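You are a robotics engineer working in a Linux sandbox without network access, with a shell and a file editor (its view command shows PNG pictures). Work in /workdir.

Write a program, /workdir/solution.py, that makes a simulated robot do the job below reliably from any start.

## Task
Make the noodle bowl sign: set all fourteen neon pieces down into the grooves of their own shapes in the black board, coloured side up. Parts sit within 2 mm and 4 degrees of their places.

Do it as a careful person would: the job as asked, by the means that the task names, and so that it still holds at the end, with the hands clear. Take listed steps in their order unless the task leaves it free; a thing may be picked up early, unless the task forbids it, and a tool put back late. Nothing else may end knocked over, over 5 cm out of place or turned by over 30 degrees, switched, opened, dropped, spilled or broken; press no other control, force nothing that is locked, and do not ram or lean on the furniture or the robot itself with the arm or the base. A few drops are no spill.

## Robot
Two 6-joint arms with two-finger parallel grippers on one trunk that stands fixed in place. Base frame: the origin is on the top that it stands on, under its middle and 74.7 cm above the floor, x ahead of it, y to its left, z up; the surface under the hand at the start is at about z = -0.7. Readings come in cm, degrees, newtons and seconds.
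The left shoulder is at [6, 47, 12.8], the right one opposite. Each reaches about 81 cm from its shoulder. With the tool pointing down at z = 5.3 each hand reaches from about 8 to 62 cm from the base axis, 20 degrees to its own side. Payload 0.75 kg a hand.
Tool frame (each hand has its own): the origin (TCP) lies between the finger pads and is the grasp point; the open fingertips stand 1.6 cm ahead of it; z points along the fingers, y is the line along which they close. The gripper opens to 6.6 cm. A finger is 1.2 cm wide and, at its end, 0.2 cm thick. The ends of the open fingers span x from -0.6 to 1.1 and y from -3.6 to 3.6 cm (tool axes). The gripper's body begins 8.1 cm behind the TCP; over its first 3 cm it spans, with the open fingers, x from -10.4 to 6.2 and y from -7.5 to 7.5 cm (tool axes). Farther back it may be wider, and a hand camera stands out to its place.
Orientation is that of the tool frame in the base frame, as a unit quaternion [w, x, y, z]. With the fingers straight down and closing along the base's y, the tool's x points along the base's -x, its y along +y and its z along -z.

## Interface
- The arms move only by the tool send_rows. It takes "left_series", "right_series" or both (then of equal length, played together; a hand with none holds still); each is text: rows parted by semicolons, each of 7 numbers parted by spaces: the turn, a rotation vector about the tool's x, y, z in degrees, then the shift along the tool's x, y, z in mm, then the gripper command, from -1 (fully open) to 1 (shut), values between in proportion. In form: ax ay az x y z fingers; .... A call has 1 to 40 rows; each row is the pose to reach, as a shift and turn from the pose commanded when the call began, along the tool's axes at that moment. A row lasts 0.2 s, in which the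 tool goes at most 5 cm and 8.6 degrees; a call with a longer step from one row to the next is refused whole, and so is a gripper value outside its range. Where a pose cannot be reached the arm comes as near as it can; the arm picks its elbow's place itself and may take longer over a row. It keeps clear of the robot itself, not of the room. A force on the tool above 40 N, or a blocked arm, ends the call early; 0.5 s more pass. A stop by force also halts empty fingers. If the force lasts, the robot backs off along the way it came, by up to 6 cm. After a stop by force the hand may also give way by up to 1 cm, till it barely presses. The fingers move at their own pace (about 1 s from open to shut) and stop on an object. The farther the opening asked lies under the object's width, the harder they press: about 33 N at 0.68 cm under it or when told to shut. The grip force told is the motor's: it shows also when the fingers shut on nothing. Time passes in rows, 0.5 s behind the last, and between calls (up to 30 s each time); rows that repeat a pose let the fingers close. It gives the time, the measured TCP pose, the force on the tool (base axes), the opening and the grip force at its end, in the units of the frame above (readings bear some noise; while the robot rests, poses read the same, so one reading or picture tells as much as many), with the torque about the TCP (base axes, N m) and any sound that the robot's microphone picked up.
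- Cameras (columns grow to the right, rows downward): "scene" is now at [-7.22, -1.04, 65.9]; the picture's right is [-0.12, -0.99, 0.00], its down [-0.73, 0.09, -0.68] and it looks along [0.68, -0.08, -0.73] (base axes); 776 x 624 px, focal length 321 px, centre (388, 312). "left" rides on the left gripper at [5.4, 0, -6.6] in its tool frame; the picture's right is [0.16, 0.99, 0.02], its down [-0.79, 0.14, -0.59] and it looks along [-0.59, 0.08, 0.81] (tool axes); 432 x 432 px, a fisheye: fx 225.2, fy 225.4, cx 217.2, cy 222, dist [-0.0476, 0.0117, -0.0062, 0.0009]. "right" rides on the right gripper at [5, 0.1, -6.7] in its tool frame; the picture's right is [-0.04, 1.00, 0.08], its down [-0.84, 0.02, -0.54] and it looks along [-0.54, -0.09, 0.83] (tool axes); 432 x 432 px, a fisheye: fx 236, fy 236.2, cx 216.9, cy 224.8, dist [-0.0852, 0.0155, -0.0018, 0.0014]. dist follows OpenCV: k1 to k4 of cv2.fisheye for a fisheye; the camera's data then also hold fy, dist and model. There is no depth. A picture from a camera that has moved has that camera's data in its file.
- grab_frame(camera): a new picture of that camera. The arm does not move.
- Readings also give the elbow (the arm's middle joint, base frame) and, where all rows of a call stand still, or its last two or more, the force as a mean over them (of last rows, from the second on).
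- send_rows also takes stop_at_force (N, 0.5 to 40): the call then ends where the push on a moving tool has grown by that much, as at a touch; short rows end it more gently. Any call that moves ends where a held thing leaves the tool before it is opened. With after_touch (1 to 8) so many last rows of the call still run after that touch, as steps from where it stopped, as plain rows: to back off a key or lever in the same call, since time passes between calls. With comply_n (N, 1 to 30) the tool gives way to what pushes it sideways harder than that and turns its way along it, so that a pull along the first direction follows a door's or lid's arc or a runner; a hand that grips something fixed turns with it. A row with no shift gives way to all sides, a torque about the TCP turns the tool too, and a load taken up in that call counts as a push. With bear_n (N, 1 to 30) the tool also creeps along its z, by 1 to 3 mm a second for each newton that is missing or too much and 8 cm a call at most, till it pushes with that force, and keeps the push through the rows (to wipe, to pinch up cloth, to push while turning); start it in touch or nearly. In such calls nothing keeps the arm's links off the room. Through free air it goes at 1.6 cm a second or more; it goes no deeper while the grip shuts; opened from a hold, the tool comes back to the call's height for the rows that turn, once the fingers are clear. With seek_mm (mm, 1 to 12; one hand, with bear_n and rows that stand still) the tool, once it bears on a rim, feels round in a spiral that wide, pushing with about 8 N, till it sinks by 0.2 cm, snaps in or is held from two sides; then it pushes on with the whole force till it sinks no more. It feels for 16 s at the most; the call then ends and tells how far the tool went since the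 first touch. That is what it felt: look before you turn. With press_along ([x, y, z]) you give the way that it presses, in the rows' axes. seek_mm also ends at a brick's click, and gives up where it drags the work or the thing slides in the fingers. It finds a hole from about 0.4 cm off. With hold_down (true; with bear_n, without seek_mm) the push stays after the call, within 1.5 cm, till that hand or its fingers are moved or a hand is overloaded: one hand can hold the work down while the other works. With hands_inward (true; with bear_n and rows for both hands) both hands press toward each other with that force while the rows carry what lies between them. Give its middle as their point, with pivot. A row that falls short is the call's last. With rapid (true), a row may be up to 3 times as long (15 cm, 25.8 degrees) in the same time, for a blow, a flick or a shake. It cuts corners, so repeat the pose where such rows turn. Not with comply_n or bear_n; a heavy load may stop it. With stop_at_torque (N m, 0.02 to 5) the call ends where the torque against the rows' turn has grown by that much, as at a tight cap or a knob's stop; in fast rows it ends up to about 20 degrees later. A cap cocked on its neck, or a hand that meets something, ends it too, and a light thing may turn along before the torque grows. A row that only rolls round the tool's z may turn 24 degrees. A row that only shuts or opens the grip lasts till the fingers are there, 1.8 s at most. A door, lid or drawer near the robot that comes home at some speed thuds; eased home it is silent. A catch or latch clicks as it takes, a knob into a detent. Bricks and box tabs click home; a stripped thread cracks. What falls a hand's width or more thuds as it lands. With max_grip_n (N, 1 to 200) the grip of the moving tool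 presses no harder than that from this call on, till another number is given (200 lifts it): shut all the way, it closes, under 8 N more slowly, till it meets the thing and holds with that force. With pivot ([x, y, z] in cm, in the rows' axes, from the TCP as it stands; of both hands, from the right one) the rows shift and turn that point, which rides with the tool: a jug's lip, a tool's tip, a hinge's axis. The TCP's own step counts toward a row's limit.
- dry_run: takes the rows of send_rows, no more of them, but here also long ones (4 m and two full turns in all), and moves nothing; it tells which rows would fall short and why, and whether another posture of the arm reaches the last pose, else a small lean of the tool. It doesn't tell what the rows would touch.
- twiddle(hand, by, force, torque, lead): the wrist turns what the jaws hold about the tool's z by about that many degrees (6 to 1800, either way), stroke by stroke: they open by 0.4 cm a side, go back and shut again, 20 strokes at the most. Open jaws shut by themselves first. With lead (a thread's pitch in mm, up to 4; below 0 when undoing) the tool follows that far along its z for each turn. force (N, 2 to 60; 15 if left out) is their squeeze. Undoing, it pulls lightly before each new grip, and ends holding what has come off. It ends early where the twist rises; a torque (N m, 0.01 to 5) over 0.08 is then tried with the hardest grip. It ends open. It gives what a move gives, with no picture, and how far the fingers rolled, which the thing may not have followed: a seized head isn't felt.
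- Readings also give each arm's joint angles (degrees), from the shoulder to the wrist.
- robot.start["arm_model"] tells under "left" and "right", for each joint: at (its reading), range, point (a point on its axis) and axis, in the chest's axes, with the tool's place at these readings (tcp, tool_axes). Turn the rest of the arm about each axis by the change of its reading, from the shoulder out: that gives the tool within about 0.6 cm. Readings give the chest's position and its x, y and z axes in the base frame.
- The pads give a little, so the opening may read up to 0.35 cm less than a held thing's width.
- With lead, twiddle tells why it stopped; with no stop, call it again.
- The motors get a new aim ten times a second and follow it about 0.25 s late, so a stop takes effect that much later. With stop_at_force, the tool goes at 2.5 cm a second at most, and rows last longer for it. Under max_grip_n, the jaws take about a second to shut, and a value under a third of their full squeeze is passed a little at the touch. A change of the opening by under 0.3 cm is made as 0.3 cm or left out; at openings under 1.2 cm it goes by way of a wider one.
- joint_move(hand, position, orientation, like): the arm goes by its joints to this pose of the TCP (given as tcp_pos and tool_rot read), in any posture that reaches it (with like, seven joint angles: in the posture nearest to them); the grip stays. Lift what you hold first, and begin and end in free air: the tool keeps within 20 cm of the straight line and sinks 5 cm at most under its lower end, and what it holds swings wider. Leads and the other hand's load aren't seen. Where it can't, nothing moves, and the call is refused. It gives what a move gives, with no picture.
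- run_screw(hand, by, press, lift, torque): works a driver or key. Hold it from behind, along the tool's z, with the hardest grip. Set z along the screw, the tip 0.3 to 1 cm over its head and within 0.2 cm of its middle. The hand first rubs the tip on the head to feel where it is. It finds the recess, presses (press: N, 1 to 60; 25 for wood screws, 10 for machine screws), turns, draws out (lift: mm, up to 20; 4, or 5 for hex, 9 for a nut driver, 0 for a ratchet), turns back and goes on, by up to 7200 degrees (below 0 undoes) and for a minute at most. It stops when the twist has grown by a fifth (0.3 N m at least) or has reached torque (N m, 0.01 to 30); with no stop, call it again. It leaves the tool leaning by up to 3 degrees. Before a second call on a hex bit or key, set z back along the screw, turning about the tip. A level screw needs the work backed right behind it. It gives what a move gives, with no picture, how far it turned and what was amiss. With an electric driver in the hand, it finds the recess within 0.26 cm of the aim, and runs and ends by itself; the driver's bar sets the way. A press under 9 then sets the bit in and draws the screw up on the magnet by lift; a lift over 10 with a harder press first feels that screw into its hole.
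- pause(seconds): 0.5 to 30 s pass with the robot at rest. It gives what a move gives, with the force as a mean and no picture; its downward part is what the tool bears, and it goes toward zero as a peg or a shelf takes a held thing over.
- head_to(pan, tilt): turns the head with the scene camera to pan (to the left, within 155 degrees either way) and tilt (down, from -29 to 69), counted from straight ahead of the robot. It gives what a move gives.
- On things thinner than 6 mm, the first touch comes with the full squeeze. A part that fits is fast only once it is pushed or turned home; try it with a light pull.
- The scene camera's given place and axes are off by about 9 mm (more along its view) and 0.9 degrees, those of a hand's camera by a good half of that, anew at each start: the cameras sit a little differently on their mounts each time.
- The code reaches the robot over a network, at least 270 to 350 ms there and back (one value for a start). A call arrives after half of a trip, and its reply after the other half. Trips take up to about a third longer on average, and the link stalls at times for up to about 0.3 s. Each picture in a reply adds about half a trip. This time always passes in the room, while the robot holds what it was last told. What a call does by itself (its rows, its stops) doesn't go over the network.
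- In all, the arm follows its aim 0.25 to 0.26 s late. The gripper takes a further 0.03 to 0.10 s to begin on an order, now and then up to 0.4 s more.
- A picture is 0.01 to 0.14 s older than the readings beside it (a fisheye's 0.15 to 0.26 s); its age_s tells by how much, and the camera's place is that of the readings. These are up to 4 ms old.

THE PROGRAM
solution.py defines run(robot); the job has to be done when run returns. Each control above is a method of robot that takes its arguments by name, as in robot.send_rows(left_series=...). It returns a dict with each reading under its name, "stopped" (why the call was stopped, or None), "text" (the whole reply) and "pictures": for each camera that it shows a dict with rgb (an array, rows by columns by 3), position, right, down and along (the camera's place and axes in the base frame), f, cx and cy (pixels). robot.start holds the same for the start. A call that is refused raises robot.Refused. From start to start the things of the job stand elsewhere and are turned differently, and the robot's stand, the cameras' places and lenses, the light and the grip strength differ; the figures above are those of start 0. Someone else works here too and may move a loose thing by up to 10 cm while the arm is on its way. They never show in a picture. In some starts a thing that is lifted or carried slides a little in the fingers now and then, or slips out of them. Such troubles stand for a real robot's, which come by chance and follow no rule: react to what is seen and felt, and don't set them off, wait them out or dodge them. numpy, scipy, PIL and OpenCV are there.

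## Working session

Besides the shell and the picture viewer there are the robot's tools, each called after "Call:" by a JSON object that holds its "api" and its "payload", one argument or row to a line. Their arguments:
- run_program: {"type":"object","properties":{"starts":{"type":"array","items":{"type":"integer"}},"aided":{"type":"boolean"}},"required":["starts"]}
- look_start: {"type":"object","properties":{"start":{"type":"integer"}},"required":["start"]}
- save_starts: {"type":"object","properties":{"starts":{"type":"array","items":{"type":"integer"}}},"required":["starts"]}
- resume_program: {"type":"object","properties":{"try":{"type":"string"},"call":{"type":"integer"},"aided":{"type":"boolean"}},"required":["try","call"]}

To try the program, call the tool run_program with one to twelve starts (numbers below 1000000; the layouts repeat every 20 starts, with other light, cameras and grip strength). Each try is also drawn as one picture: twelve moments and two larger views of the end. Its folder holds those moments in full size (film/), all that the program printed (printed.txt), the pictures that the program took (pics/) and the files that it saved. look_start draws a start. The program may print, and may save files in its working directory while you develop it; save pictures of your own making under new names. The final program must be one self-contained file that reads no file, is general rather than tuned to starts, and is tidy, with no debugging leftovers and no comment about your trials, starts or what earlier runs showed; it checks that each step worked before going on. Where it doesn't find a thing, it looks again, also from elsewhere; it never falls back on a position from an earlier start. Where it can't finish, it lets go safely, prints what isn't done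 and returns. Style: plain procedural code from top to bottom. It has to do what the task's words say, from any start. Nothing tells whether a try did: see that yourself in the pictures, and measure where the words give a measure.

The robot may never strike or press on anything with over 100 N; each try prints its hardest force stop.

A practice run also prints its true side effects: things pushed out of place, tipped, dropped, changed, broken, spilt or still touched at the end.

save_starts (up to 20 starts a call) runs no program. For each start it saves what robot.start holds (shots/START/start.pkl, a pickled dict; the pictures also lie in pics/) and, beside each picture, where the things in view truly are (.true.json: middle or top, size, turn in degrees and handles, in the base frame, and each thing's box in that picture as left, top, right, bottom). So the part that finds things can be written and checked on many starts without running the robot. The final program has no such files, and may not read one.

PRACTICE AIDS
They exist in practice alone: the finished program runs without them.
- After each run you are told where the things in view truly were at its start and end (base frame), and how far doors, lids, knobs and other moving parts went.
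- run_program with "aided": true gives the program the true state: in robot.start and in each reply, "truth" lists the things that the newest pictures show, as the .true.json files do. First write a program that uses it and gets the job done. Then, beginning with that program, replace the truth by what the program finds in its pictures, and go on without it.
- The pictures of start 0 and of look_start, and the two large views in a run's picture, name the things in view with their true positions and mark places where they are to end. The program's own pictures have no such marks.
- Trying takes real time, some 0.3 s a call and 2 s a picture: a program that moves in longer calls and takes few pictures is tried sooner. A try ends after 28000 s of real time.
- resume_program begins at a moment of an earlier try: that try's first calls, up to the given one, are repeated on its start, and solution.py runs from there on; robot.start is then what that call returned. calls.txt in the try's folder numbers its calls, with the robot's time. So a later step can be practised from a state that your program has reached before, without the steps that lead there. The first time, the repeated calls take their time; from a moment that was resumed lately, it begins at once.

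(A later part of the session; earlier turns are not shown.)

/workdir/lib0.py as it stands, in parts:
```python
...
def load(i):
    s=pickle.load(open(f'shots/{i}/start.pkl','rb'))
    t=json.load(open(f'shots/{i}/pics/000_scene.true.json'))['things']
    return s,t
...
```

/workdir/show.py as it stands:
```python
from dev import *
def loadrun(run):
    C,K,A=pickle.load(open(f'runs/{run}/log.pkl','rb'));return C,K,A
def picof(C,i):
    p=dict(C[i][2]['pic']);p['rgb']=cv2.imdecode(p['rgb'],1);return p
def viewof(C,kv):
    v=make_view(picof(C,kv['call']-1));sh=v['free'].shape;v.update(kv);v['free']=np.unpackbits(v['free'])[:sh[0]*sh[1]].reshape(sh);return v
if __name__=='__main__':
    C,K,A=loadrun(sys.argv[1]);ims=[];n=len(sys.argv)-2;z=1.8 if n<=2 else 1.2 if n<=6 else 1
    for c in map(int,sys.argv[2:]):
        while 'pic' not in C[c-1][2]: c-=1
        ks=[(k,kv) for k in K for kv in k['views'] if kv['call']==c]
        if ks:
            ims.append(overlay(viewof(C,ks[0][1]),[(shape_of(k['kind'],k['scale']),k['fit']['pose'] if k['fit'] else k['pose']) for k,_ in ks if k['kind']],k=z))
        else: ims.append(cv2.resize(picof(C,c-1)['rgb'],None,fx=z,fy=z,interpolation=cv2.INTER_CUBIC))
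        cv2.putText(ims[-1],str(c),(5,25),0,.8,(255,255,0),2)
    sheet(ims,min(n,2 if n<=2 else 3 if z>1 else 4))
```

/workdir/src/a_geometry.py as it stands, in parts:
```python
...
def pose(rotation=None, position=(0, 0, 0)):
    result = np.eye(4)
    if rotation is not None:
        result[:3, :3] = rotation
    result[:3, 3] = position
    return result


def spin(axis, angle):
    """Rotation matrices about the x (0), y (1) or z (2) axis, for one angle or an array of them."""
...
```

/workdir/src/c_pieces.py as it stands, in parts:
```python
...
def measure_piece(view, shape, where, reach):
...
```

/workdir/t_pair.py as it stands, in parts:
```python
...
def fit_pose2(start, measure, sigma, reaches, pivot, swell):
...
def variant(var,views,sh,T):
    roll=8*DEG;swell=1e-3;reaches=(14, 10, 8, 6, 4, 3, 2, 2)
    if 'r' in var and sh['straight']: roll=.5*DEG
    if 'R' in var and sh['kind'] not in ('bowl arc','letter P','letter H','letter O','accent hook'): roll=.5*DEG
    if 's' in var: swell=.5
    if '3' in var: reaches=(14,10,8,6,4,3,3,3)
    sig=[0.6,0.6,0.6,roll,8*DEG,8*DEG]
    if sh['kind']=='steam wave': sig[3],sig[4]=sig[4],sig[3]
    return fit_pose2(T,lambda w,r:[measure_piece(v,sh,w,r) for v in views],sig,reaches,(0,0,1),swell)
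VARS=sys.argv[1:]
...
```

View /workdir/v/m.png

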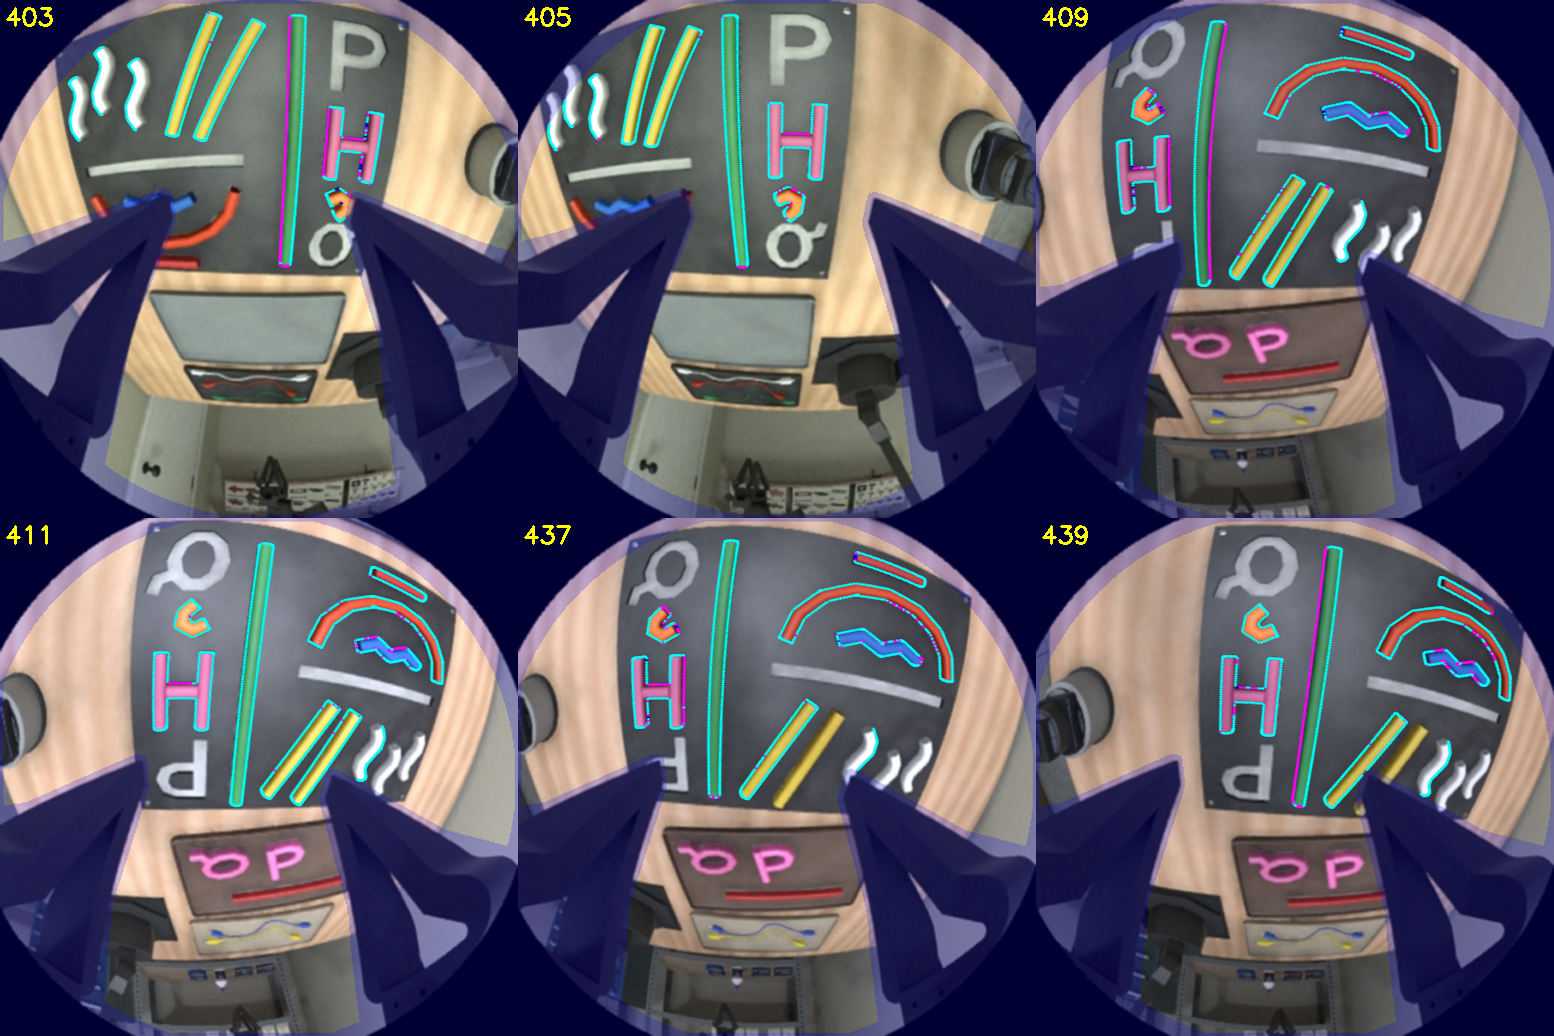

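```bash
cd /workdir && python3 - <<'E'
s=open('t_pair.py').read()
s=s.replace("    return fit_pose2(T,lambda w,r:[measure_piece(v,sh,w,r) for v in views],sig,reaches,(0,0,1),swell)","""    def mp(v,w,r):
        p,g,o=measure_piece(v,sh,w,r);t=np.where(p[:,2]<1.2*sh['scale'],.05 if 'u' in var else .25 if 'v' in var else .45 if 'w' in var else 1,1)
        return p,g*t[:,None],o*t
    if 'r' in var and sh['straight']: T=T@pose(position=(0,0,1))@pose(spin(0,-np.arcsin(T[2,1])))@pose(position=(0,0,-1))
    return fit_pose2(T,lambda w,r:[mp(v,w,r) for v in views],sig,reaches,(0,0,1),swell)""")
open('t_pair.py','w').write(s)
E
time python3 t_pair2.py a ur vr wr gvr gwr
```

```text
1 bowl arc   a    11 xy [0.9 1.5 1.6] zmax [1.2 1.3 2.4 4.3 4.9] zmean [0.7 1.9 2.9] ptp [2.2 4.0] lean [1.2 3.5]
1 bowl arc   ur   11 xy [0.9 1.4 1.5] zmax [0.7 1.0 2.2 3.9 4.3] zmean [0.2 1.9 2.8] ptp [1.8 3.3] lean [0.7 2.5]
1 bowl arc   vr   11 xy [1.0 1.4 1.5] zmax [0.7 0.9 2.2 3.9 4.4] zmean [0.2 1.8 2.8] ptp [1.9 4.9] lean [0.9 3.6]
1 bowl arc   wr   11 xy [0.9 1.5 1.6] zmax [0.8 1.0 2.7 3.8 4.2] zmean [0.6 1.6 2.8] ptp [1.9 5.2] lean [1.0 4.1]
1 bowl arc   gvr  11 xy [0.9 1.3 1.4] zmax [0.9 1.2 1.8 3.4 3.5] zmean [0.5 1.4 2.8] ptp [1.3 2.7] lean [0.8 1.6]
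1 bowl arc   gwr  11 xy [0.8 1.4 1.5] zmax [1.1 1.1 1.9 3.5 3.5] zmean [0.6 1.3 2.8] ptp [1.4 3.8] lean [0.9 2.0]
1 rim bar    a    16 xy [0.9 3.5 3.8] zmax [-0.9 -0.4  1.3  6.7  6.9] zmean [-1.1  1.1  4.3] ptp [0.6 7.0] lean [ 6.3 18.7]
1 rim bar    ur   16 xy [1.0 3.6 3.9] zmax [-0.7 -0.2  1.2  6.5  6.5] zmean [-0.9  1.1  3.3] ptp [0.5 7.0] lean [0.1 1.4]
1 rim bar    vr   16 xy [1.0 3.6 3.9] zmax [-0.7 -0.2  1.4  6.6  6.7] zmean [-0.9  1.2  3.6] ptp [0.4 7.0] lean [0.1 1.4]
1 rim bar    wr   16 xy [1.0 3.5 3.9] zmax [-0.7 -0.2  1.6  6.6  6.8] zmean [-0.9  1.1  3.8] ptp [0.5 6.9] lean [0.2 1.4]
1 rim bar    gvr  16 xy [1.0 3.5 4.0] zmax [-0.3  0.3  1.2  7.3  7.4] zmean [-0.6  1.1  4.0] ptp [0.8 6.7] lean [0.2 1.4]
1 rim bar    gwr  16 xy [1.0 3.4 4.0] zmax [-0.6  0.1  1.4  7.4  7.4] zmean [-0.7  1.3  4.3] ptp [0.6 6.7] lean [0.2 1.4]
1 foot bar   a    32 xy [0.9 2.7 4.3] zmax [-3.9  0.2  1.3  5.1  6.8] zmean [-5.1  1.3  3.6] ptp [0.5 6.9] lean [ 4.0 14.2]
1 foot bar   ur   32 xy [0.9 3.1 3.5] zmax [-1.7  0.1  1.3  6.6  8.3] zmean [-3.2  1.2  4.8] ptp [0.6 7.0] lean [0.3 3.1]
1 foot bar   vr   32 xy [0.9 4.6 4.8] zmax [-3.7 -0.1  1.3  6.7  7.7] zmean [-5.1  1.2  5.0] ptp [0.6 8.2] lean [0.3 3.7]
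1 foot bar   wr   32 xy [0.8 4.3 5.7] zmax [-5.3 -0.1  1.3  6.8  8.0] zmean [-6.6  1.2  5.1] ptp [0.5 6.4] lean [0.3 2.9]
1 foot bar   gvr  32 xy [0.9 5.0 6.6] zmax [-3.6 -0.1  1.5  9.8 11.7] zmean [-4.9  1.3  7.8] ptp [0.5 9.4] lean [0.3 4.2]
1 foot bar   gwr  32 xy [0.9 5.1 6.7] zmax [-5.0  0.0  1.5  9.8 11.7] zmean [-6.1  1.3  7.7] ptp [0.6 9.5] lean [0.3 4.2]
1 zigzag     a    11 xy [0.8 3.9 4.6] zmax [-4.7 -4.3  1.0  2.4  2.5] zmean [-4.8  0.8  1.4] ptp [0.8 2.5] lean [ 1.5 11.7]
1 zigzag     ur   11 xy [0.8 3.3 4.5] zmax [-4.8 -3.1  0.7  1.9  2.0] zmean [-4.9  0.4  1.4] ptp [1.1 4.0] lean [ 1.3 13.3]
1 zigzag     vr   11 xy [0.8 3.6 4.7] zmax [-4.8 -3.4  0.7  2.2  2.2] zmean [-4.9  0.5  1.4] ptp [1.0 3.1] lean [ 1.6 13.3]
1 zigzag     wr   11 xy [0.8 3.7 4.6] zmax [-4.8 -4.0  0.9  2.2  2.2] zmean [-4.9  0.7  1.5] ptp [1.1 2.7] lean [ 2.3 12.1]
1 zigzag     gvr  11 xy [0.7 1.7 1.8] zmax [-2.1 -0.7  1.1  1.5  1.6] zmean [-2.5  0.6  1.2] ptp [0.8 3.4] lean [ 1.4 14.0]
1 zigzag     gwr  11 xy [0.7 2.1 2.2] zmax [-3.0 -1.3  1.0  1.8  1.9] zmean [-3.2  0.6  1.3] ptp [0.6 3.0] lean [ 2.3 12.8]
1 steam wave a    20 xy [0.6 1.1 1.2] zmax [0.7 0.9 1.5 3.4 5.9] zmean [-0.0  1.1  4.2] ptp [0.7 3.3] lean [1.5 4.6]
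1 steam wave ur   20 xy [0.6 1.1 1.2] zmax [0.7 0.9 1.5 3.4 5.9] zmean [-0.0  1.1  4.2] ptp [0.7 3.3] lean [1.5 4.6]
1 steam wave vr   20 xy [0.6 1.1 1.2] zmax [0.7 0.9 1.5 3.4 5.9] zmean [-0.0  1.1  4.2] ptp [0.7 3.3] lean [1.5 4.6]
1 steam wave wr   20 xy [0.6 1.1 1.2] zmax [0.7 0.9 1.5 3.4 5.9] zmean [-0.0  1.1  4.2] ptp [0.7 3.3] lean [1.5 4.6]
1 steam wave gvr  20 xy [0.6 1.1 1.2] zmax [0.1 0.4 1.7 3.1 5.4] zmean [-0.0  1.4  3.8] ptp [0.6 3.2] lean [1.0 4.6]
1 steam wave gwr  20 xy [0.6 1.1 1.2] zmax [0.1 0.4 1.7 3.1 5.4] zmean [-0.0  1.4  3.8] ptp [0.6 3.2] lean [1.0 4.6]
1 letter P   a    30 xy [0.7 1.2 1.5] zmax [0.2 0.6 1.4 2.7 3.3] zmean [-0.5  1.1  2.4] ptp [0.8 2.1] lean [1.0 3.4]
1 letter P   ur   30 xy [0.7 1.5 1.6] zmax [0.3 0.5 1.6 2.6 3.2] zmean [-0.4  1.1  2.4] ptp [0.6 2.5] lean [0.9 5.1]
1 letter P   vr   30 xy [0.7 1.4 1.6] zmax [0.2 0.5 1.5 2.6 3.2] zmean [-0.5  1.2  2.4] ptp [0.7 1.8] lean [0.8 3.7]
1 letter P   wr   30 xy [0.7 1.1 1.6] zmax [0.0 0.4 1.5 2.6 3.3] zmean [-0.5  1.1  2.4] ptp [0.6 1.8] lean [0.9 2.3]
1 letter P   gvr  30 xy [0.6 1.3 1.9] zmax [-0.3  0.4  1.4  2.7  3.4] zmean [-0.7  1.2  2.3] ptp [0.7 2.3] lean [0.7 3.5]
1 letter P   gwr  30 xy [0.6 1.3 1.9] zmax [-0.2  0.4  1.4  2.7  3.6] zmean [-0.8  1.1  2.3] ptp [0.7 2.6] lean [0.8 1.9]
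0 bowl arc   a    22 xy [1.0 1.8 2.0] zmax [-0.2 -0.1  1.5  2.9  3.7] zmean [-0.7  0.8  2.3] ptp [1.9 6.3] lean [1.0 3.6]
0 bowl arc   ur   22 xy [0.8 2.0 2.6] zmax [0.2 0.4 1.6 3.3 4.9] zmean [-0.1  0.9  2.6] ptp [1.5 3.2] lean [0.8 1.7]
0 bowl arc   vr   22 xy [0.8 2.0 2.2] zmax [0.3 0.4 1.4 3.1 3.5] zmean [-0.3  0.8  2.6] ptp [1.6 2.8] lean [1.0 1.5]
0 bowl arc   wr   22 xy [0.9 1.9 1.9] zmax [0.2 0.3 1.4 3.0 3.2] zmean [-0.4  0.8  2.2] ptp [1.6 3.6] lean [0.9 2.6]
0 bowl arc   gvr  22 xy [0.7 1.1 1.5] zmax [-0.1  0.1  0.8  1.8  2.0] zmean [-0.6  0.4  1.4] ptp [1.1 3.3] lean [0.6 1.6]
0 bowl arc   gwr  22 xy [0.7 1.3 1.7] zmax [-0.5 -0.0  0.9  1.8  2.0] zmean [-0.8  0.4  1.5] ptp [1.2 3.7] lean [0.7 1.9]
0 rim bar    a    34 xy [0.9 1.8 2.3] zmax [-0.6 -0.5  0.6  2.3  2.9] zmean [-3.6  0.0  1.3] ptp [0.9 7.1] lean [ 3.7 14.5]
0 rim bar    ur   34 xy [1.0 1.9 2.2] zmax [-1.6 -0.4  0.5  2.4  3.9] zmean [-1.7  0.1  1.3] ptp [0.7 5.2] lean [0.2 1.1]
0 rim bar    vr   34 xy [1.0 2.4 5.9] zmax [-1.8 -0.5  0.4  2.1  2.4] zmean [-6.4 -0.1  1.3] ptp [ 0.5 17.5] lean [0.2 3.9]
0 rim bar    wr   34 xy [0.9 3.3 9.8] zmax [-1.9 -0.4  0.3  1.9  6.0] zmean [-9.9 -0.1  1.2] ptp [ 0.6 31.9] lean [0.2 7.1]
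0 rim bar    gvr  34 xy [0.9 2.9 5.7] zmax [-0.8 -0.3  0.4  1.5  2.8] zmean [-5.8 -0.1  1.0] ptp [ 0.9 17.3] lean [0.2 3.8]
0 rim bar    gwr  34 xy [0.9 3.3 9.6] zmax [-2.3 -0.6  0.3  1.5  6.7] zmean [-9.2 -0.3  0.8] ptp [ 0.8 31.8] lean [0.2 7.0]
0 foot bar   a    80 xy [0.9 2.6 4.9] zmax [-4.1 -2.4  0.9  4.6  7.7] zmean [-4.3  0.3  5.8] ptp [0.7 5.1] lean [ 2.9 12.4]
0 foot bar   ur   80 xy [0.9 2.9 4.2] zmax [-3.8 -0.8  1.2  3.3 13.7] zmean [-4.0  0.6  7.0] ptp [ 0.8 13.3] lean [0.4 6.0]
0 foot bar   vr   80 xy [0.9 2.8 4.2] zmax [-3.8 -1.5  1.2  4.0 12.5] zmean [-4.1  0.5  7.0] ptp [ 0.8 11.0] lean [0.5 4.9]
0 foot bar   wr   80 xy [0.9 3.2 4.1] zmax [-5.0 -2.6  1.0  3.8 12.5] zmean [-5.0  0.5  7.3] ptp [ 0.8 10.8] lean [0.4 4.9]
0 foot bar   gvr  80 xy [0.8 2.1 3.7] zmax [-1.6 -1.1  0.6  4.7  6.6] zmean [-2.1  0.3  5.1] ptp [0.7 6.5] lean [0.4 2.9]
0 foot bar   gwr  80 xy [0.8 2.8 5.3] zmax [-3.0 -2.2  0.6  5.2  7.9] zmean [-3.5  0.3  5.7] ptp [0.7 6.6] lean [0.4 3.0]
0 zigzag     a    40 xy [0.9 2.5 7.3] zmax [-6.8 -2.4  0.8  3.3  3.7] zmean [-7.1  0.1  1.8] ptp [1.5 6.8] lean [ 4.1 14.4]
0 zigzag     ur   40 xy [0.8 1.7 2.1] zmax [-1.7 -1.0  1.1  2.2  2.6] zmean [-1.8  0.6  1.5] ptp [0.7 2.9] lean [1.0 3.2]
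0 zigzag     vr   40 xy [0.7 2.0 2.9] zmax [-2.4 -1.7  0.9  2.3  2.5] zmean [-2.9  0.5  1.6] ptp [1.1 4.3] lean [2.0 7.0]
0 zigzag     wr   40 xy [0.8 2.2 4.6] zmax [-4.0 -2.1  0.9  2.6  2.7] zmean [-4.4  0.3  1.7] ptp [1.2 5.7] lean [ 3.4 11.1]
0 zigzag     gvr  40 xy [0.7 1.8 1.9] zmax [-2.6 -2.3  0.5  2.0  2.2] zmean [-3.3  0.1  1.3] ptp [1.0 2.5] lean [2.1 7.0]
0 zigzag     gwr  40 xy [0.7 2.2 3.6] zmax [-2.8 -2.5  0.5  2.1  2.2] zmean [-4.2 -0.1  1.3] ptp [1.4 4.1] lean [ 3.1 10.5]
0 steam wave a    72 xy [0.9 2.0 2.3] zmax [-0.9 -0.7  1.2  3.0  4.0] zmean [-1.5  0.9  3.1] ptp [0.7 2.6] lean [1.2 3.4]
0 steam wave ur   72 xy [0.9 2.0 2.3] zmax [-0.9 -0.7  1.2  3.0  4.0] zmean [-1.5  0.9  3.1] ptp [0.7 2.6] lean [1.2 3.4]
0 steam wave vr   72 xy [0.9 2.0 2.3] zmax [-0.9 -0.7  1.2  3.0  4.0] zmean [-1.5  0.9  3.1] ptp [0.7 2.6] lean [1.2 3.4]
0 steam wave wr   72 xy [0.9 2.0 2.3] zmax [-0.9 -0.7  1.2  3.0  4.0] zmean [-1.5  0.9  3.1] ptp [0.7 2.6] lean [1.2 3.4]
0 steam wave gvr  71 xy [0.9 2.1 2.7] zmax [-1.7 -0.3  1.1  2.5  3.2] zmean [-1.8  0.7  2.5] ptp [0.8 2.7] lean [1.1 3.5]
0 steam wave gwr  71 xy [0.9 2.1 2.7] zmax [-1.7 -0.3  1.1  2.5  3.2] zmean [-1.8  0.7  2.5] ptp [0.8 2.7] lean [1.1 3.5]
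0 letter P   a    113 xy [0.6 1.9 4.0] zmax [-2.6 -0.2  1.3  3.1  4.4] zmean [-3.0  0.9  4.1] ptp [0.8 2.8] lean [1.0 7.2]
0 letter P   ur   113 xy [0.7 2.2 6.6] zmax [-2.7 -0.3  1.4  2.7  4.1] zmean [-3.1  1.0  3.5] ptp [0.8 2.9] lean [1.1 4.4]
0 letter P   vr   113 xy [0.6 2.1 5.9] zmax [-2.7 -0.4  1.3  2.9  4.0] zmean [-3.3  0.9  3.4] ptp [0.7 3.0] lean [1.1 3.8]
0 letter P   wr   113 xy [0.6 1.9 5.7] zmax [-3.1 -0.2  1.3  3.1  4.2] zmean [-3.6  0.9  3.1] ptp [0.8 2.4] lean [1.1 4.5]
0 letter P   gvr  114 xy [0.6 2.0 5.6] zmax [-3.5 -0.7  1.2  3.2  4.8] zmean [-3.9  0.8  3.7] ptp [0.7 3.1] lean [0.9 3.7]
0 letter P   gwr  114 xy [0.7 1.9 5.3] zmax [-3.7 -0.6  1.1  3.1  4.6] zmean [-4.1  0.7  3.4] ptp [0.7 3.2] lean [0.9 4.4]
real	0m53.231s
user	1m41.817s
sys	0m0.344s
```

```bash
cd /workdir && python3 show.py 009_start5 292 294 443 445 603 605
```

```text
(no output)
```

View /workdir/v/m.png

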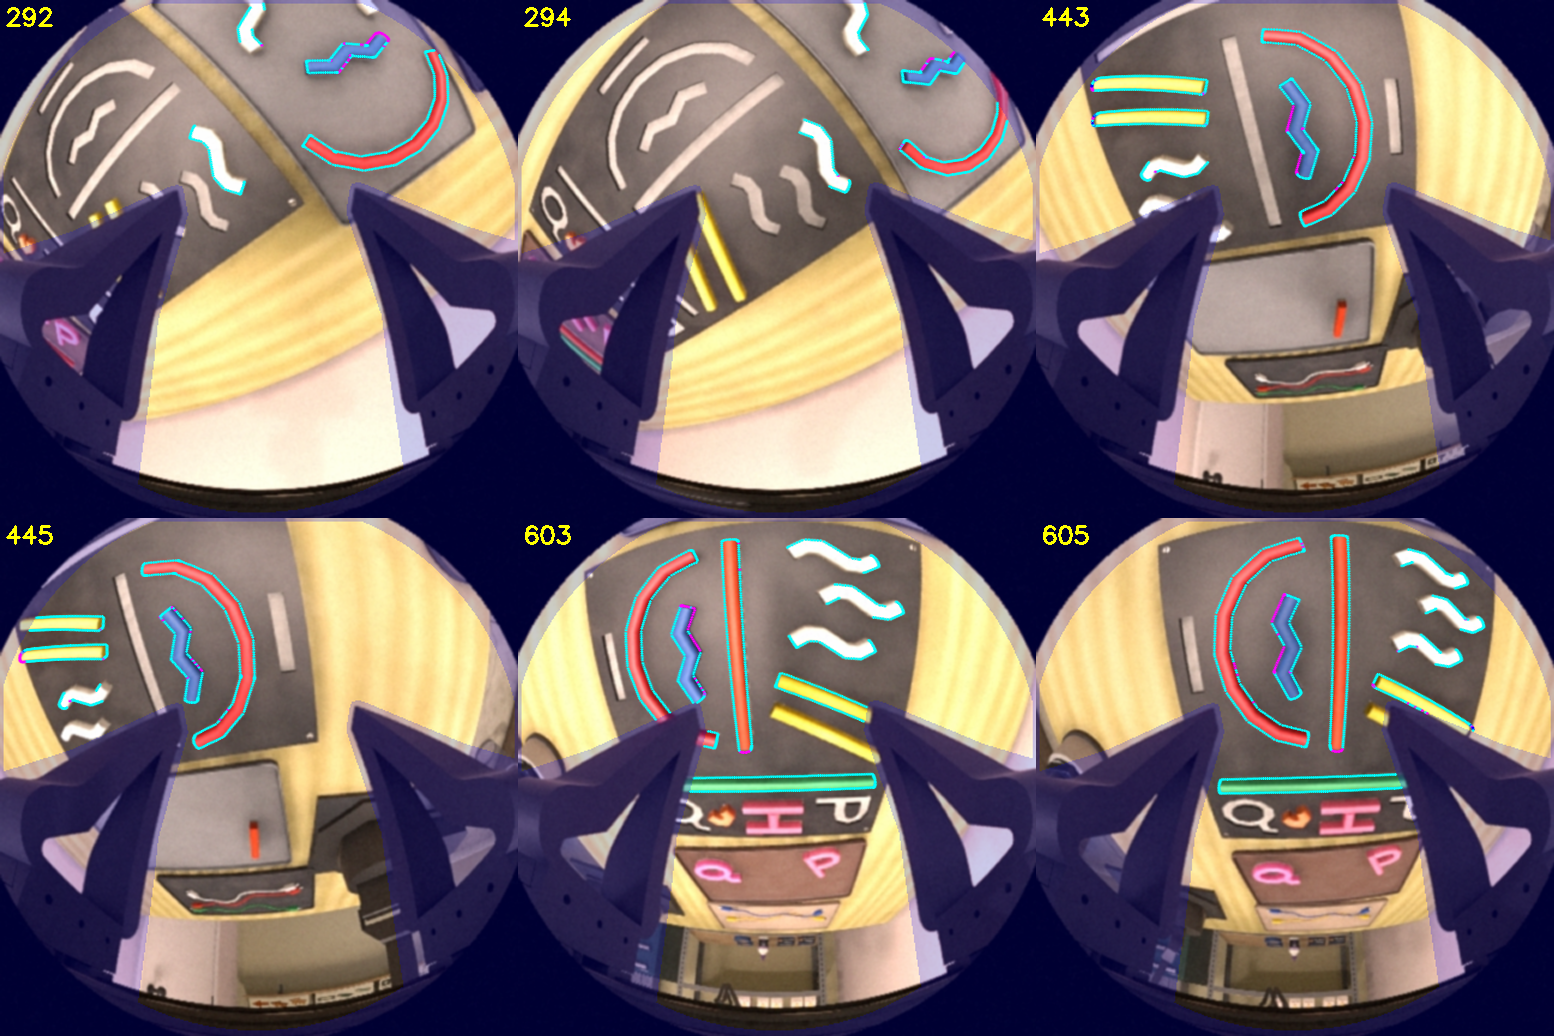

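```bash
cd /workdir && grep -h UNCONF runs/009_start{5,6,19,7,13,9}/notes.txt | head -50; python3 show.py 009_start5 288 290 538 540 551 553
```

```text
55 UNCONFIRMED foot bar None [1.0 1.0] [1.0 1.0] 0.81
81 UNCONFIRMED foot bar None [1.0 1.0] [1.0 1.0] 0.88
97 UNCONFIRMED foot bar None [1.0 1.0] [1.0 1.0] 0.89
127 UNCONFIRMED long bar None [0.6 1.0] [1.0 1.0] 0.98
183 UNCONFIRMED foot bar None [0.9 0.9] [1.0 1.0] 0.87
290 UNCONFIRMED steam wave None [1.0 1.0] [0.6 1.0] 1.0
485 UNCONFIRMED foot bar None [1.0 1.0] [1.0 1.0] 0.73
512 UNCONFIRMED zigzag 6 [1.0 1.0] [1.0 1.0] 0.72
540 UNCONFIRMED foot bar None [1.0 1.0] [1.0 1.0] 0.92
544 UNCONFIRMED long bar 3 [1.0 1.0] [1.0 1.0] 0.97
549 UNCONFIRMED foot bar None [1.0 1.0] [1.0 1.0] 0.81
553 UNCONFIRMED foot bar None [1.0 1.0] [1.0 1.0] 0.9
557 UNCONFIRMED zigzag 6 [1.0 1.0] [1.0 1.0] 0.62
205 UNCONFIRMED chopstick None [1.0 1.0] [1.0 1.0] 0.85
349 UNCONFIRMED long bar None [0.7 1.0] [1.0 1.0] 1.0
349 UNCONFIRMED rim bar None [1.0 1.0] [1.0 1.0] 0.88
536 UNCONFIRMED rim bar 1 [0.9 1.0] [1.0 1.0] 0.97
287 UNCONFIRMED steam wave None [1.0 1.0] [0.0 0.0] 0.0
325 UNCONFIRMED steam wave None [1.0 1.0] [0.0 0.0] 0.0
389 UNCONFIRMED chopstick None [0.7 1.0] [1.0 1.0] 1.0
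395 UNCONFIRMED letter H None [0.9 1.0] [0.2 0.2] 0.44
420 UNCONFIRMED accent hook 13 [1.0 1.0] [1.0 0.6] 0.9
452 UNCONFIRMED accent hook 13 [1.0 1.0] [0.7 0.1] 0.66
510 UNCONFIRMED accent hook 13 [1.0 1.0] [0.6 1.0] 0.75
549 UNCONFIRMED accent hook 13 [1.0 1.0] [0.0 0.0] 0.78
587 UNCONFIRMED rim bar None [1.0 1.0] [1.0 1.0] 1.0
677 UNCONFIRMED foot bar 2 [1.0 0.6] [1.0 1.0] 0.99
741 UNCONFIRMED accent hook 13 [1.0 1.0] [1.0 0.7] 0.83
750 UNCONFIRMED long bar 3 [0.8 1.0] [1.0 1.0] 0.97
55 UNCONFIRMED long bar None [0.8 0.9] [1.0 1.0] 0.96
273 UNCONFIRMED chopstick None [1.0 1.0] [1.0 1.0] 0.79
356 UNCONFIRMED foot bar 2 [1.0 1.0] [1.0 1.0] 0.92
542 UNCONFIRMED chopstick 5 [1.0 1.0] [1.0 1.0] 1.0
255 UNCONFIRMED letter O None [1.0 1.0] [0.2 0.2] 0.22
289 UNCONFIRMED chopstick None [1.0 1.0] [1.0 1.0] 0.86
443 UNCONFIRMED long bar 3 [0.8 1.0] [1.0 1.0] 0.98
```

View /workdir/v/m.png

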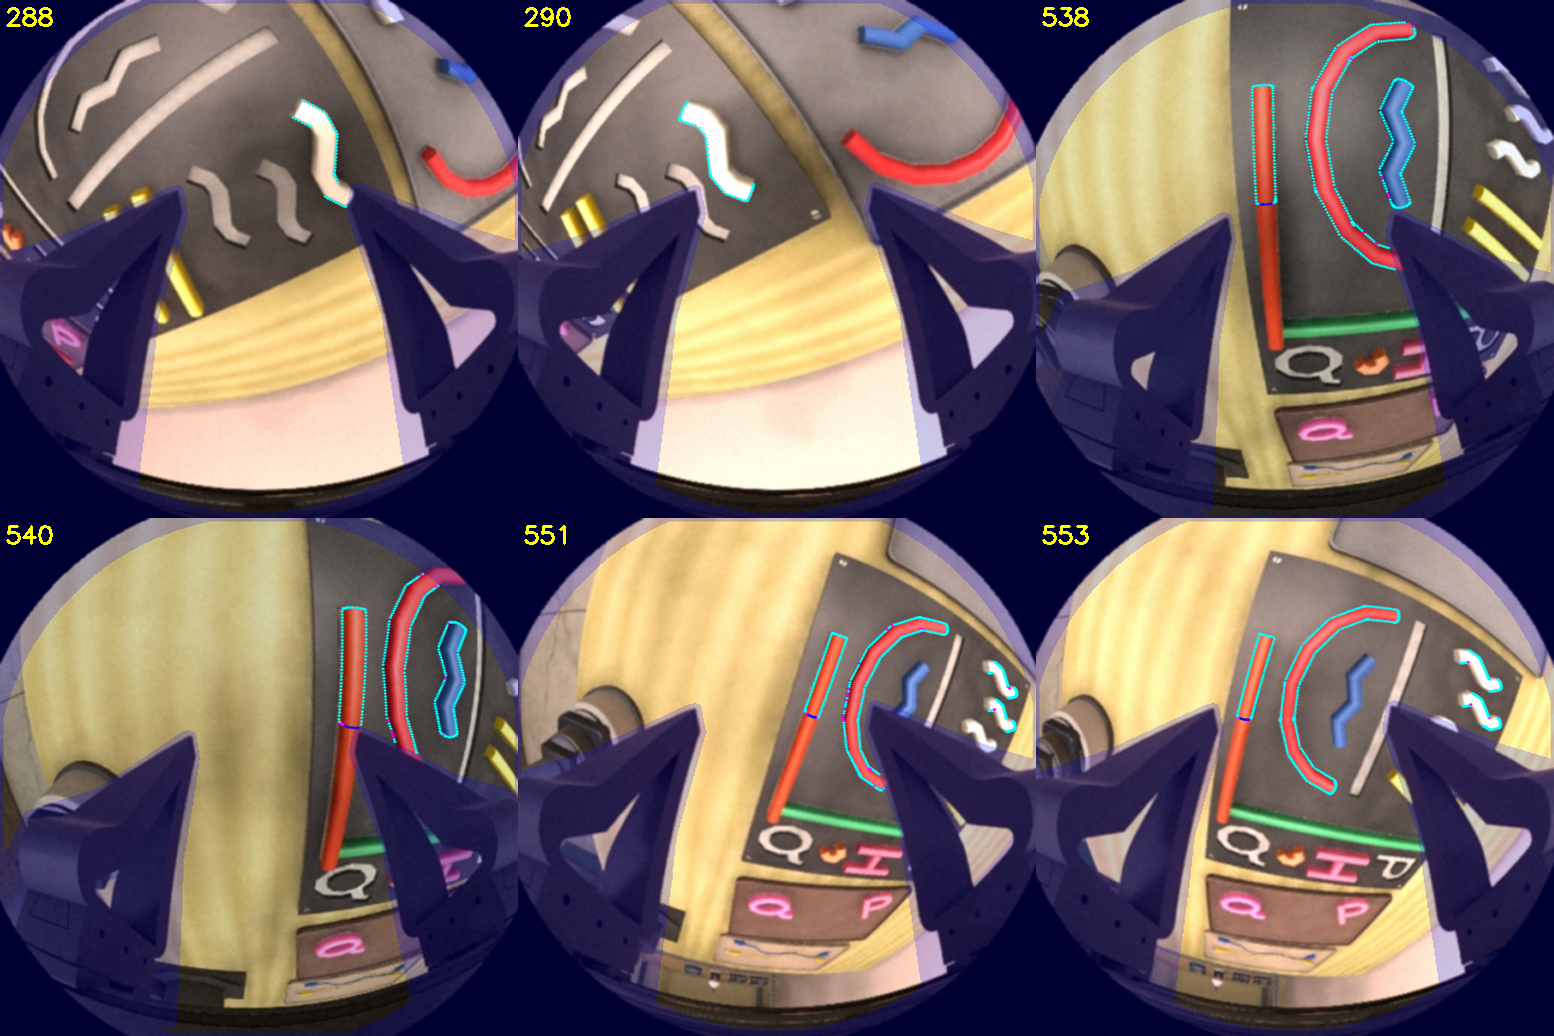

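```bash
cd /workdir && grep -n "found" runs/009_start5/notes.txt | head -20; awk '$1>=180 && $1<=200' runs/009_start6/notes.txt; awk '($1>=236 && $1<=252)||($1>=283 && $1<=290)||($1>=320&&$1<=340)' runs/009_start19/notes.txt;  python3 show.py 009_start6 186 188 190 192; cp v/m.png v/m1.png;  python3 show.py 009_start19 241 243 245 247 285 287 323 325
```

```text
25:51 found long bar 0.98 [42.5  0.5 -0.6] 9
26:51 found letter H 0.84 [28.4  1.0 -0.7] 2
27:51 found letter O 0.9 [30.0 -9.8 -0.7] 3
28:51 found letter P 0.79 [26.6  9.3 -0.5] 1
29:51 found chopstick 0.98 [36.4 -6.9 -0.5] 2
30:51 found foot bar 0.93 [39.3 -1.4 -0.6] 3
31:55 found chopstick 0.97 [34.4  7.1 -0.5] 1
33:60 found bowl arc 1.0 [-33.5  15.6  -0.6] 0
34:60 found zigzag 0.91 [-32.6   7.0  -0.8] 9
35:60 found steam wave 1.0 [-34.3  -2.0  -0.6] 1
36:60 found steam wave 1.0 [-40.7   0.8  -0.7] 2
37:60 found steam wave 1.0 [-27.5  -1.4  -0.6] 1
38:60 found accent hook 0.88 [-28.9  -9.3  -0.6] 8
275:557 found foot bar 0.96 [-35.9  -6.4  -0.6] 1
282:578 found rim bar 0.98 [ -0.8 -14.7  -0.0] 5
180 WIGGLE [-0.3  0.9 -4.3  0.3 -0.0 -0.3]
181 press [ 0.3 -0.1 -4.7 -0.1 -0.3 -0.1]
188 track 992 0.99 [-0.0  0.1  0.7 -0.4 -0.0  0.0]
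188   off bowl arc 0 [ 1.5 -1.3  0.3] 0
188   off zigzag 6 [ 1.2 -0.3  0.5] 2
192 track 2155 0.99 [-0.3  0.2  0.1  0.0  0.1  0.0]
192   off bowl arc 0 [0.9 0.2 1.2] 0
192   off zigzag 6 [1.0 0.2 2.9] 9
192   off foot bar 2 [ 0.7 -0.3  3.1] 7
192   off accent hook 13 [0.9 0.4 1.4] 3
192 LOST steam wave
192 NOT SEATED
192 SEARCH 1
200   off foot bar 2 [1.4 1.2 2.5] 3
239 track 1521 0.97 [-2.4  1.8  0.3 -0.1  0.0  0.0]
239   off bowl arc 0 [ 0.9 -2.3  2.4] 4
239   off zigzag 6 [ 2.0 -6.6  0.6] 6
239   off foot bar 2 [ 2.6 -5.0 -3.5] 10
243   off bowl arc 0 [ 2.0 -2.9  3.9] 4
243   off zigzag 6 [ 2.2 -2.8 -0.1] 2
243   off foot bar 2 [ 2.1 -3.2 -2.9] 10
247   off bowl arc 0 [ 1.6 -1.2  3.0] 2
247   off zigzag 6 [ 2.2 -4.2 -1.8] 2
247   off foot bar 2 [ 0.6 -0.3  1.3] 8
247 LOST steam wave
247 SEARCH 1
251   off bowl arc 0 [ 1.5 -1.3  2.7] 2
251   off zigzag 6 [ 2.3 -5.2 -1.9] 2
251   off foot bar 2 [ 1.2 -1.6  0.1] 6
287 track 1885 0.98 [ 0.5 -0.7 -0.2 -0.1  0.0  0.0]
287 found steam wave 1.0 [  4.2 -27.8  -0.6] 2
287 UNCONFIRMED steam wave None [1.0 1.0] [0.0 0.0] 0.0
287   off accent hook 13 [0.4 3.8 4.4] 2
321 track 553 1.0 [ 0.2  0.4 -0.1 -0.0 -0.0  0.0]
321   off steam wave 9 [0.9 1.0 1.2] 0
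325 UNCONFIRMED steam wave None [1.0 1.0] [0.0 0.0] 0.0
329 LOST steam wave
329 SEARCH 1
333 found steam wave 0.99 [  1.2 -42.3  -0.6] 2
337 ===== steam wave left 7 3.8 tilt 35 lean 0 [  1.1 -42.3  -0.5]
339 close True 56 0.98 1.0 1.0 [-0.2 -0.1 -0.7  0.1 -0.0 -0.1]
```

View /workdir/v/m1.png

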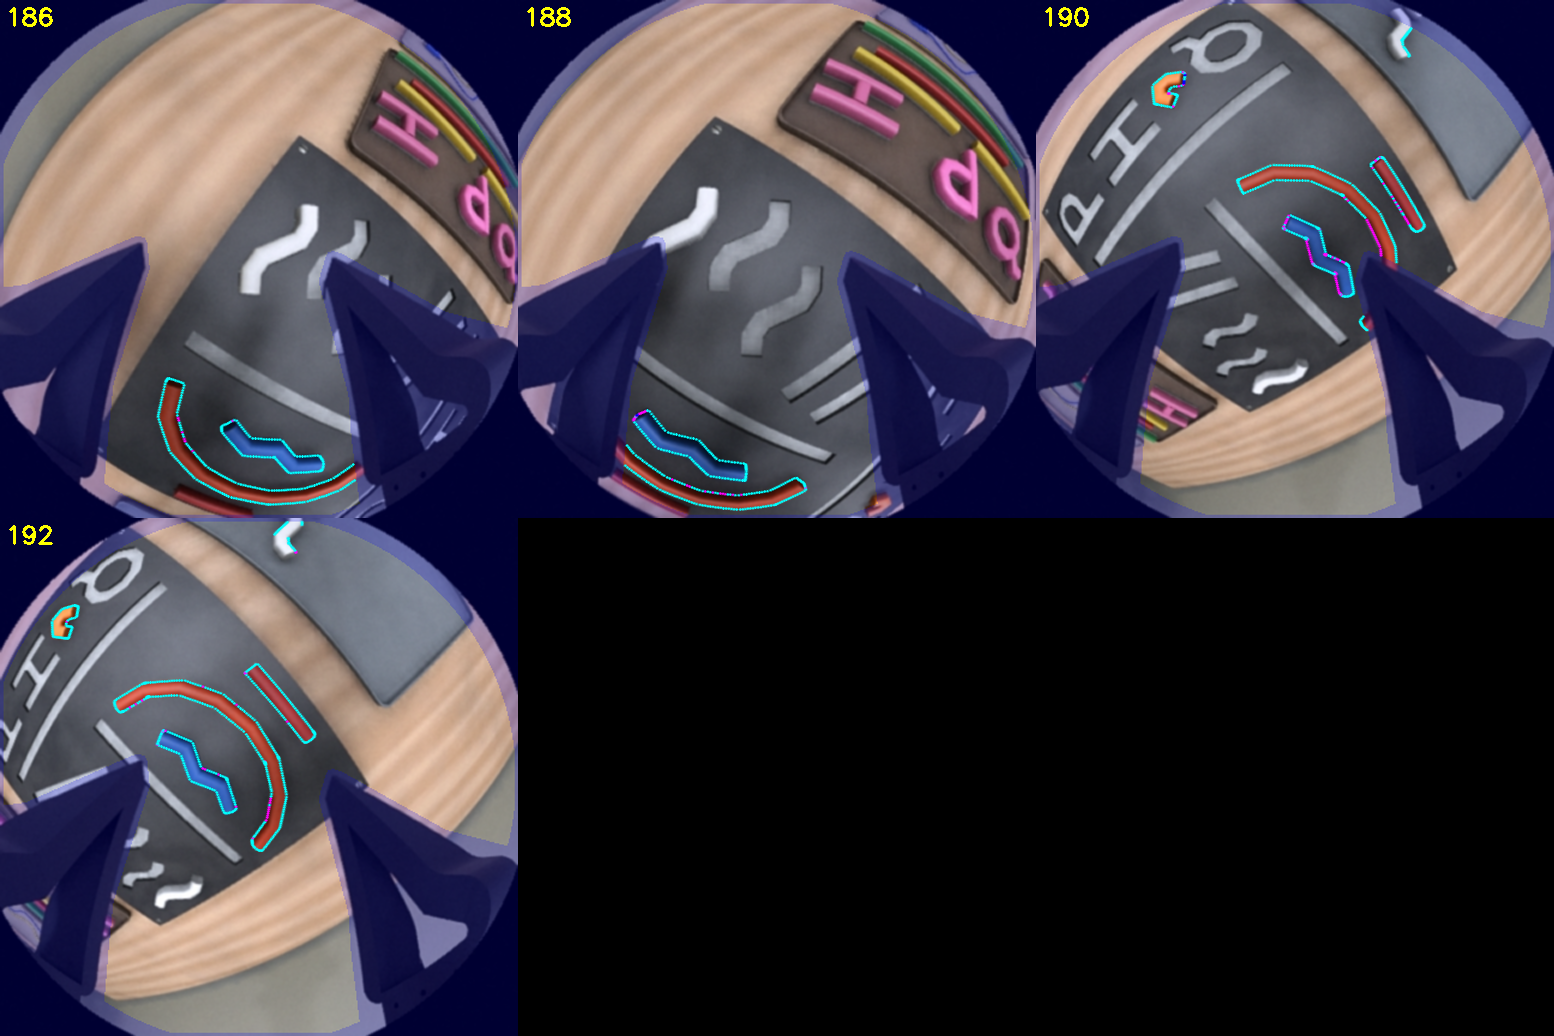

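View /workdir/v/m.png

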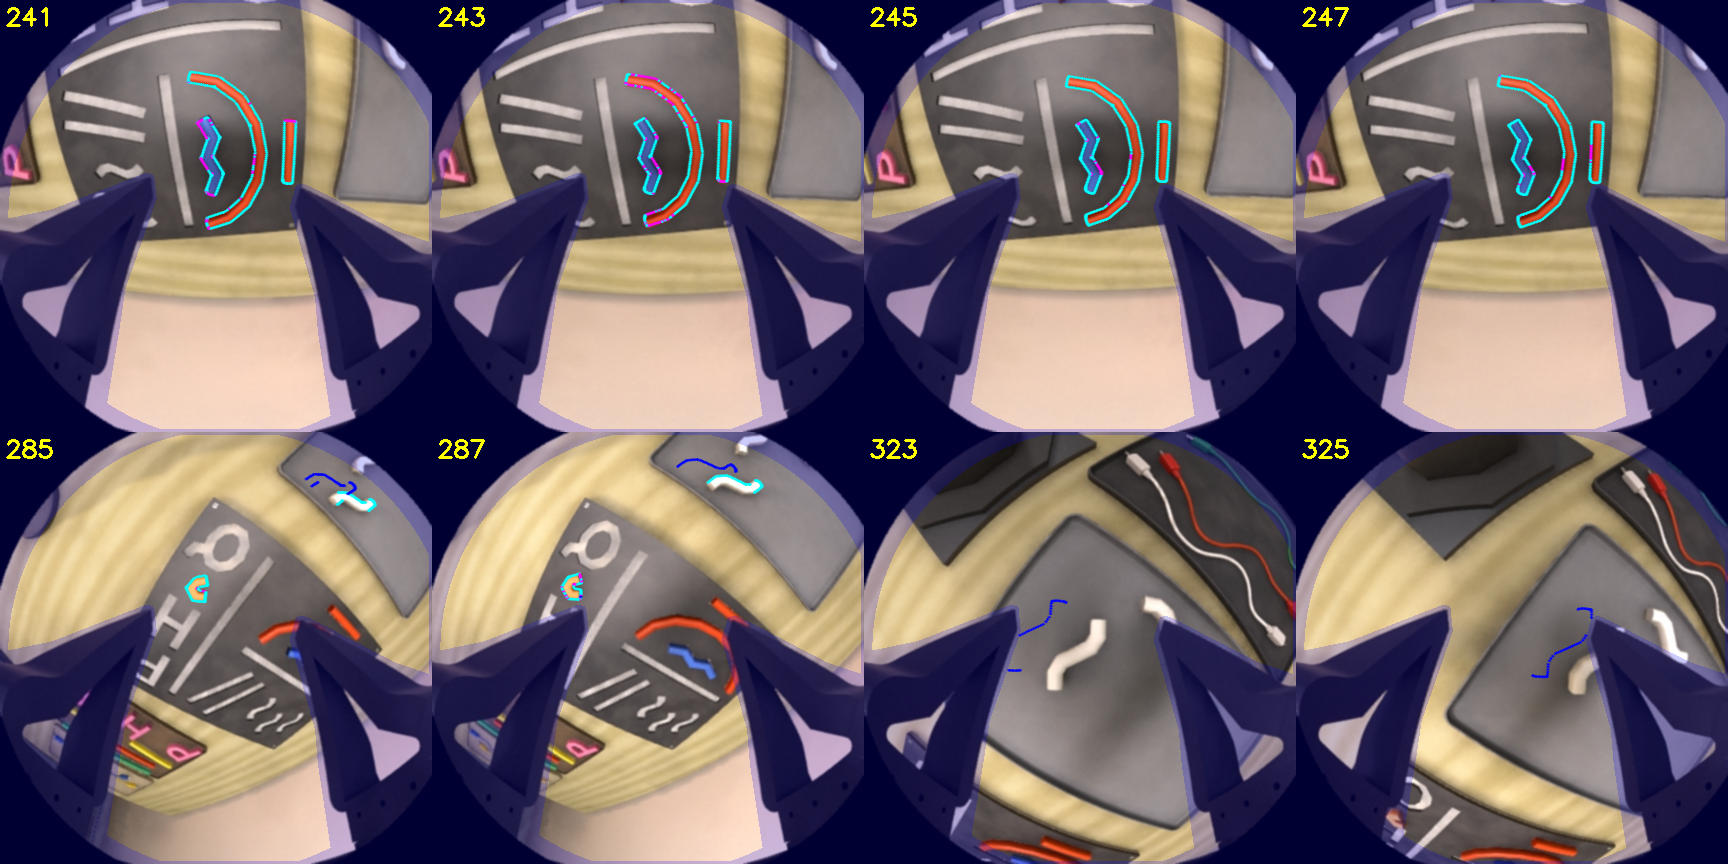

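```bash
cd /workdir && cat lib0.py | head -30; python3 - <<'E'
import json,glob,numpy as np
for s in range(0,20):
    f=glob.glob(f'shots/{s}/pics/*scene*.true.json')[0];t=json.load(open(f))
    t=t if isinstance(t,list) else t.get('things',t)
    print(s,[(x['name'][:14],x.get('centre',x.get('top')),x['size'][2]) for x in t if not x['name'].startswith('neon') and x['size'][2]>2.5])
E
```

```text
import pickle,json,numpy as np,cv2
def load(i):
    s=pickle.load(open(f'shots/{i}/start.pkl','rb'))
    t=json.load(open(f'shots/{i}/pics/000_scene.true.json'))['things']
    return s,t
def proj(p,P):
    d=P-np.array(p['position']);x=d@np.array(p['right']);y=d@np.array(p['down']);z=d@np.array(p['along'])
    if 'dist' in p:
        r=np.hypot(x,y)+1e-9;th=np.arctan2(r,z);k=p['dist']
        td=th*(1+k[0]*th**2+k[1]*th**4+k[2]*th**6+k[3]*th**8)
        return np.stack([p['cx']+p['f']*td*x/r,p['cy']+p['fy']*td*y/r],-1)
    return np.stack([p['cx']+p['f']*x/z,p['cy']+p['f']*y/z],-1)
def top(p,z,x0,x1,y0,y1,res):
    X,Y=np.meshgrid(np.arange(x1,x0,-res),np.arange(y1,y0,-res),indexing='ij')
    uv=proj(p,np.stack([X,Y,X*0+z],-1)).astype(np.float32)
    return cv2.remap(p['rgb'],uv[...,0],uv[...,1],cv2.INTER_CUBIC)
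0 []
1 []
2 []
3 []
4 []
5 []
6 []
7 []
8 []
9 []
10 []
11 []
12 []
13 []
14 []
15 []
16 []
17 []
18 []
19 []
```

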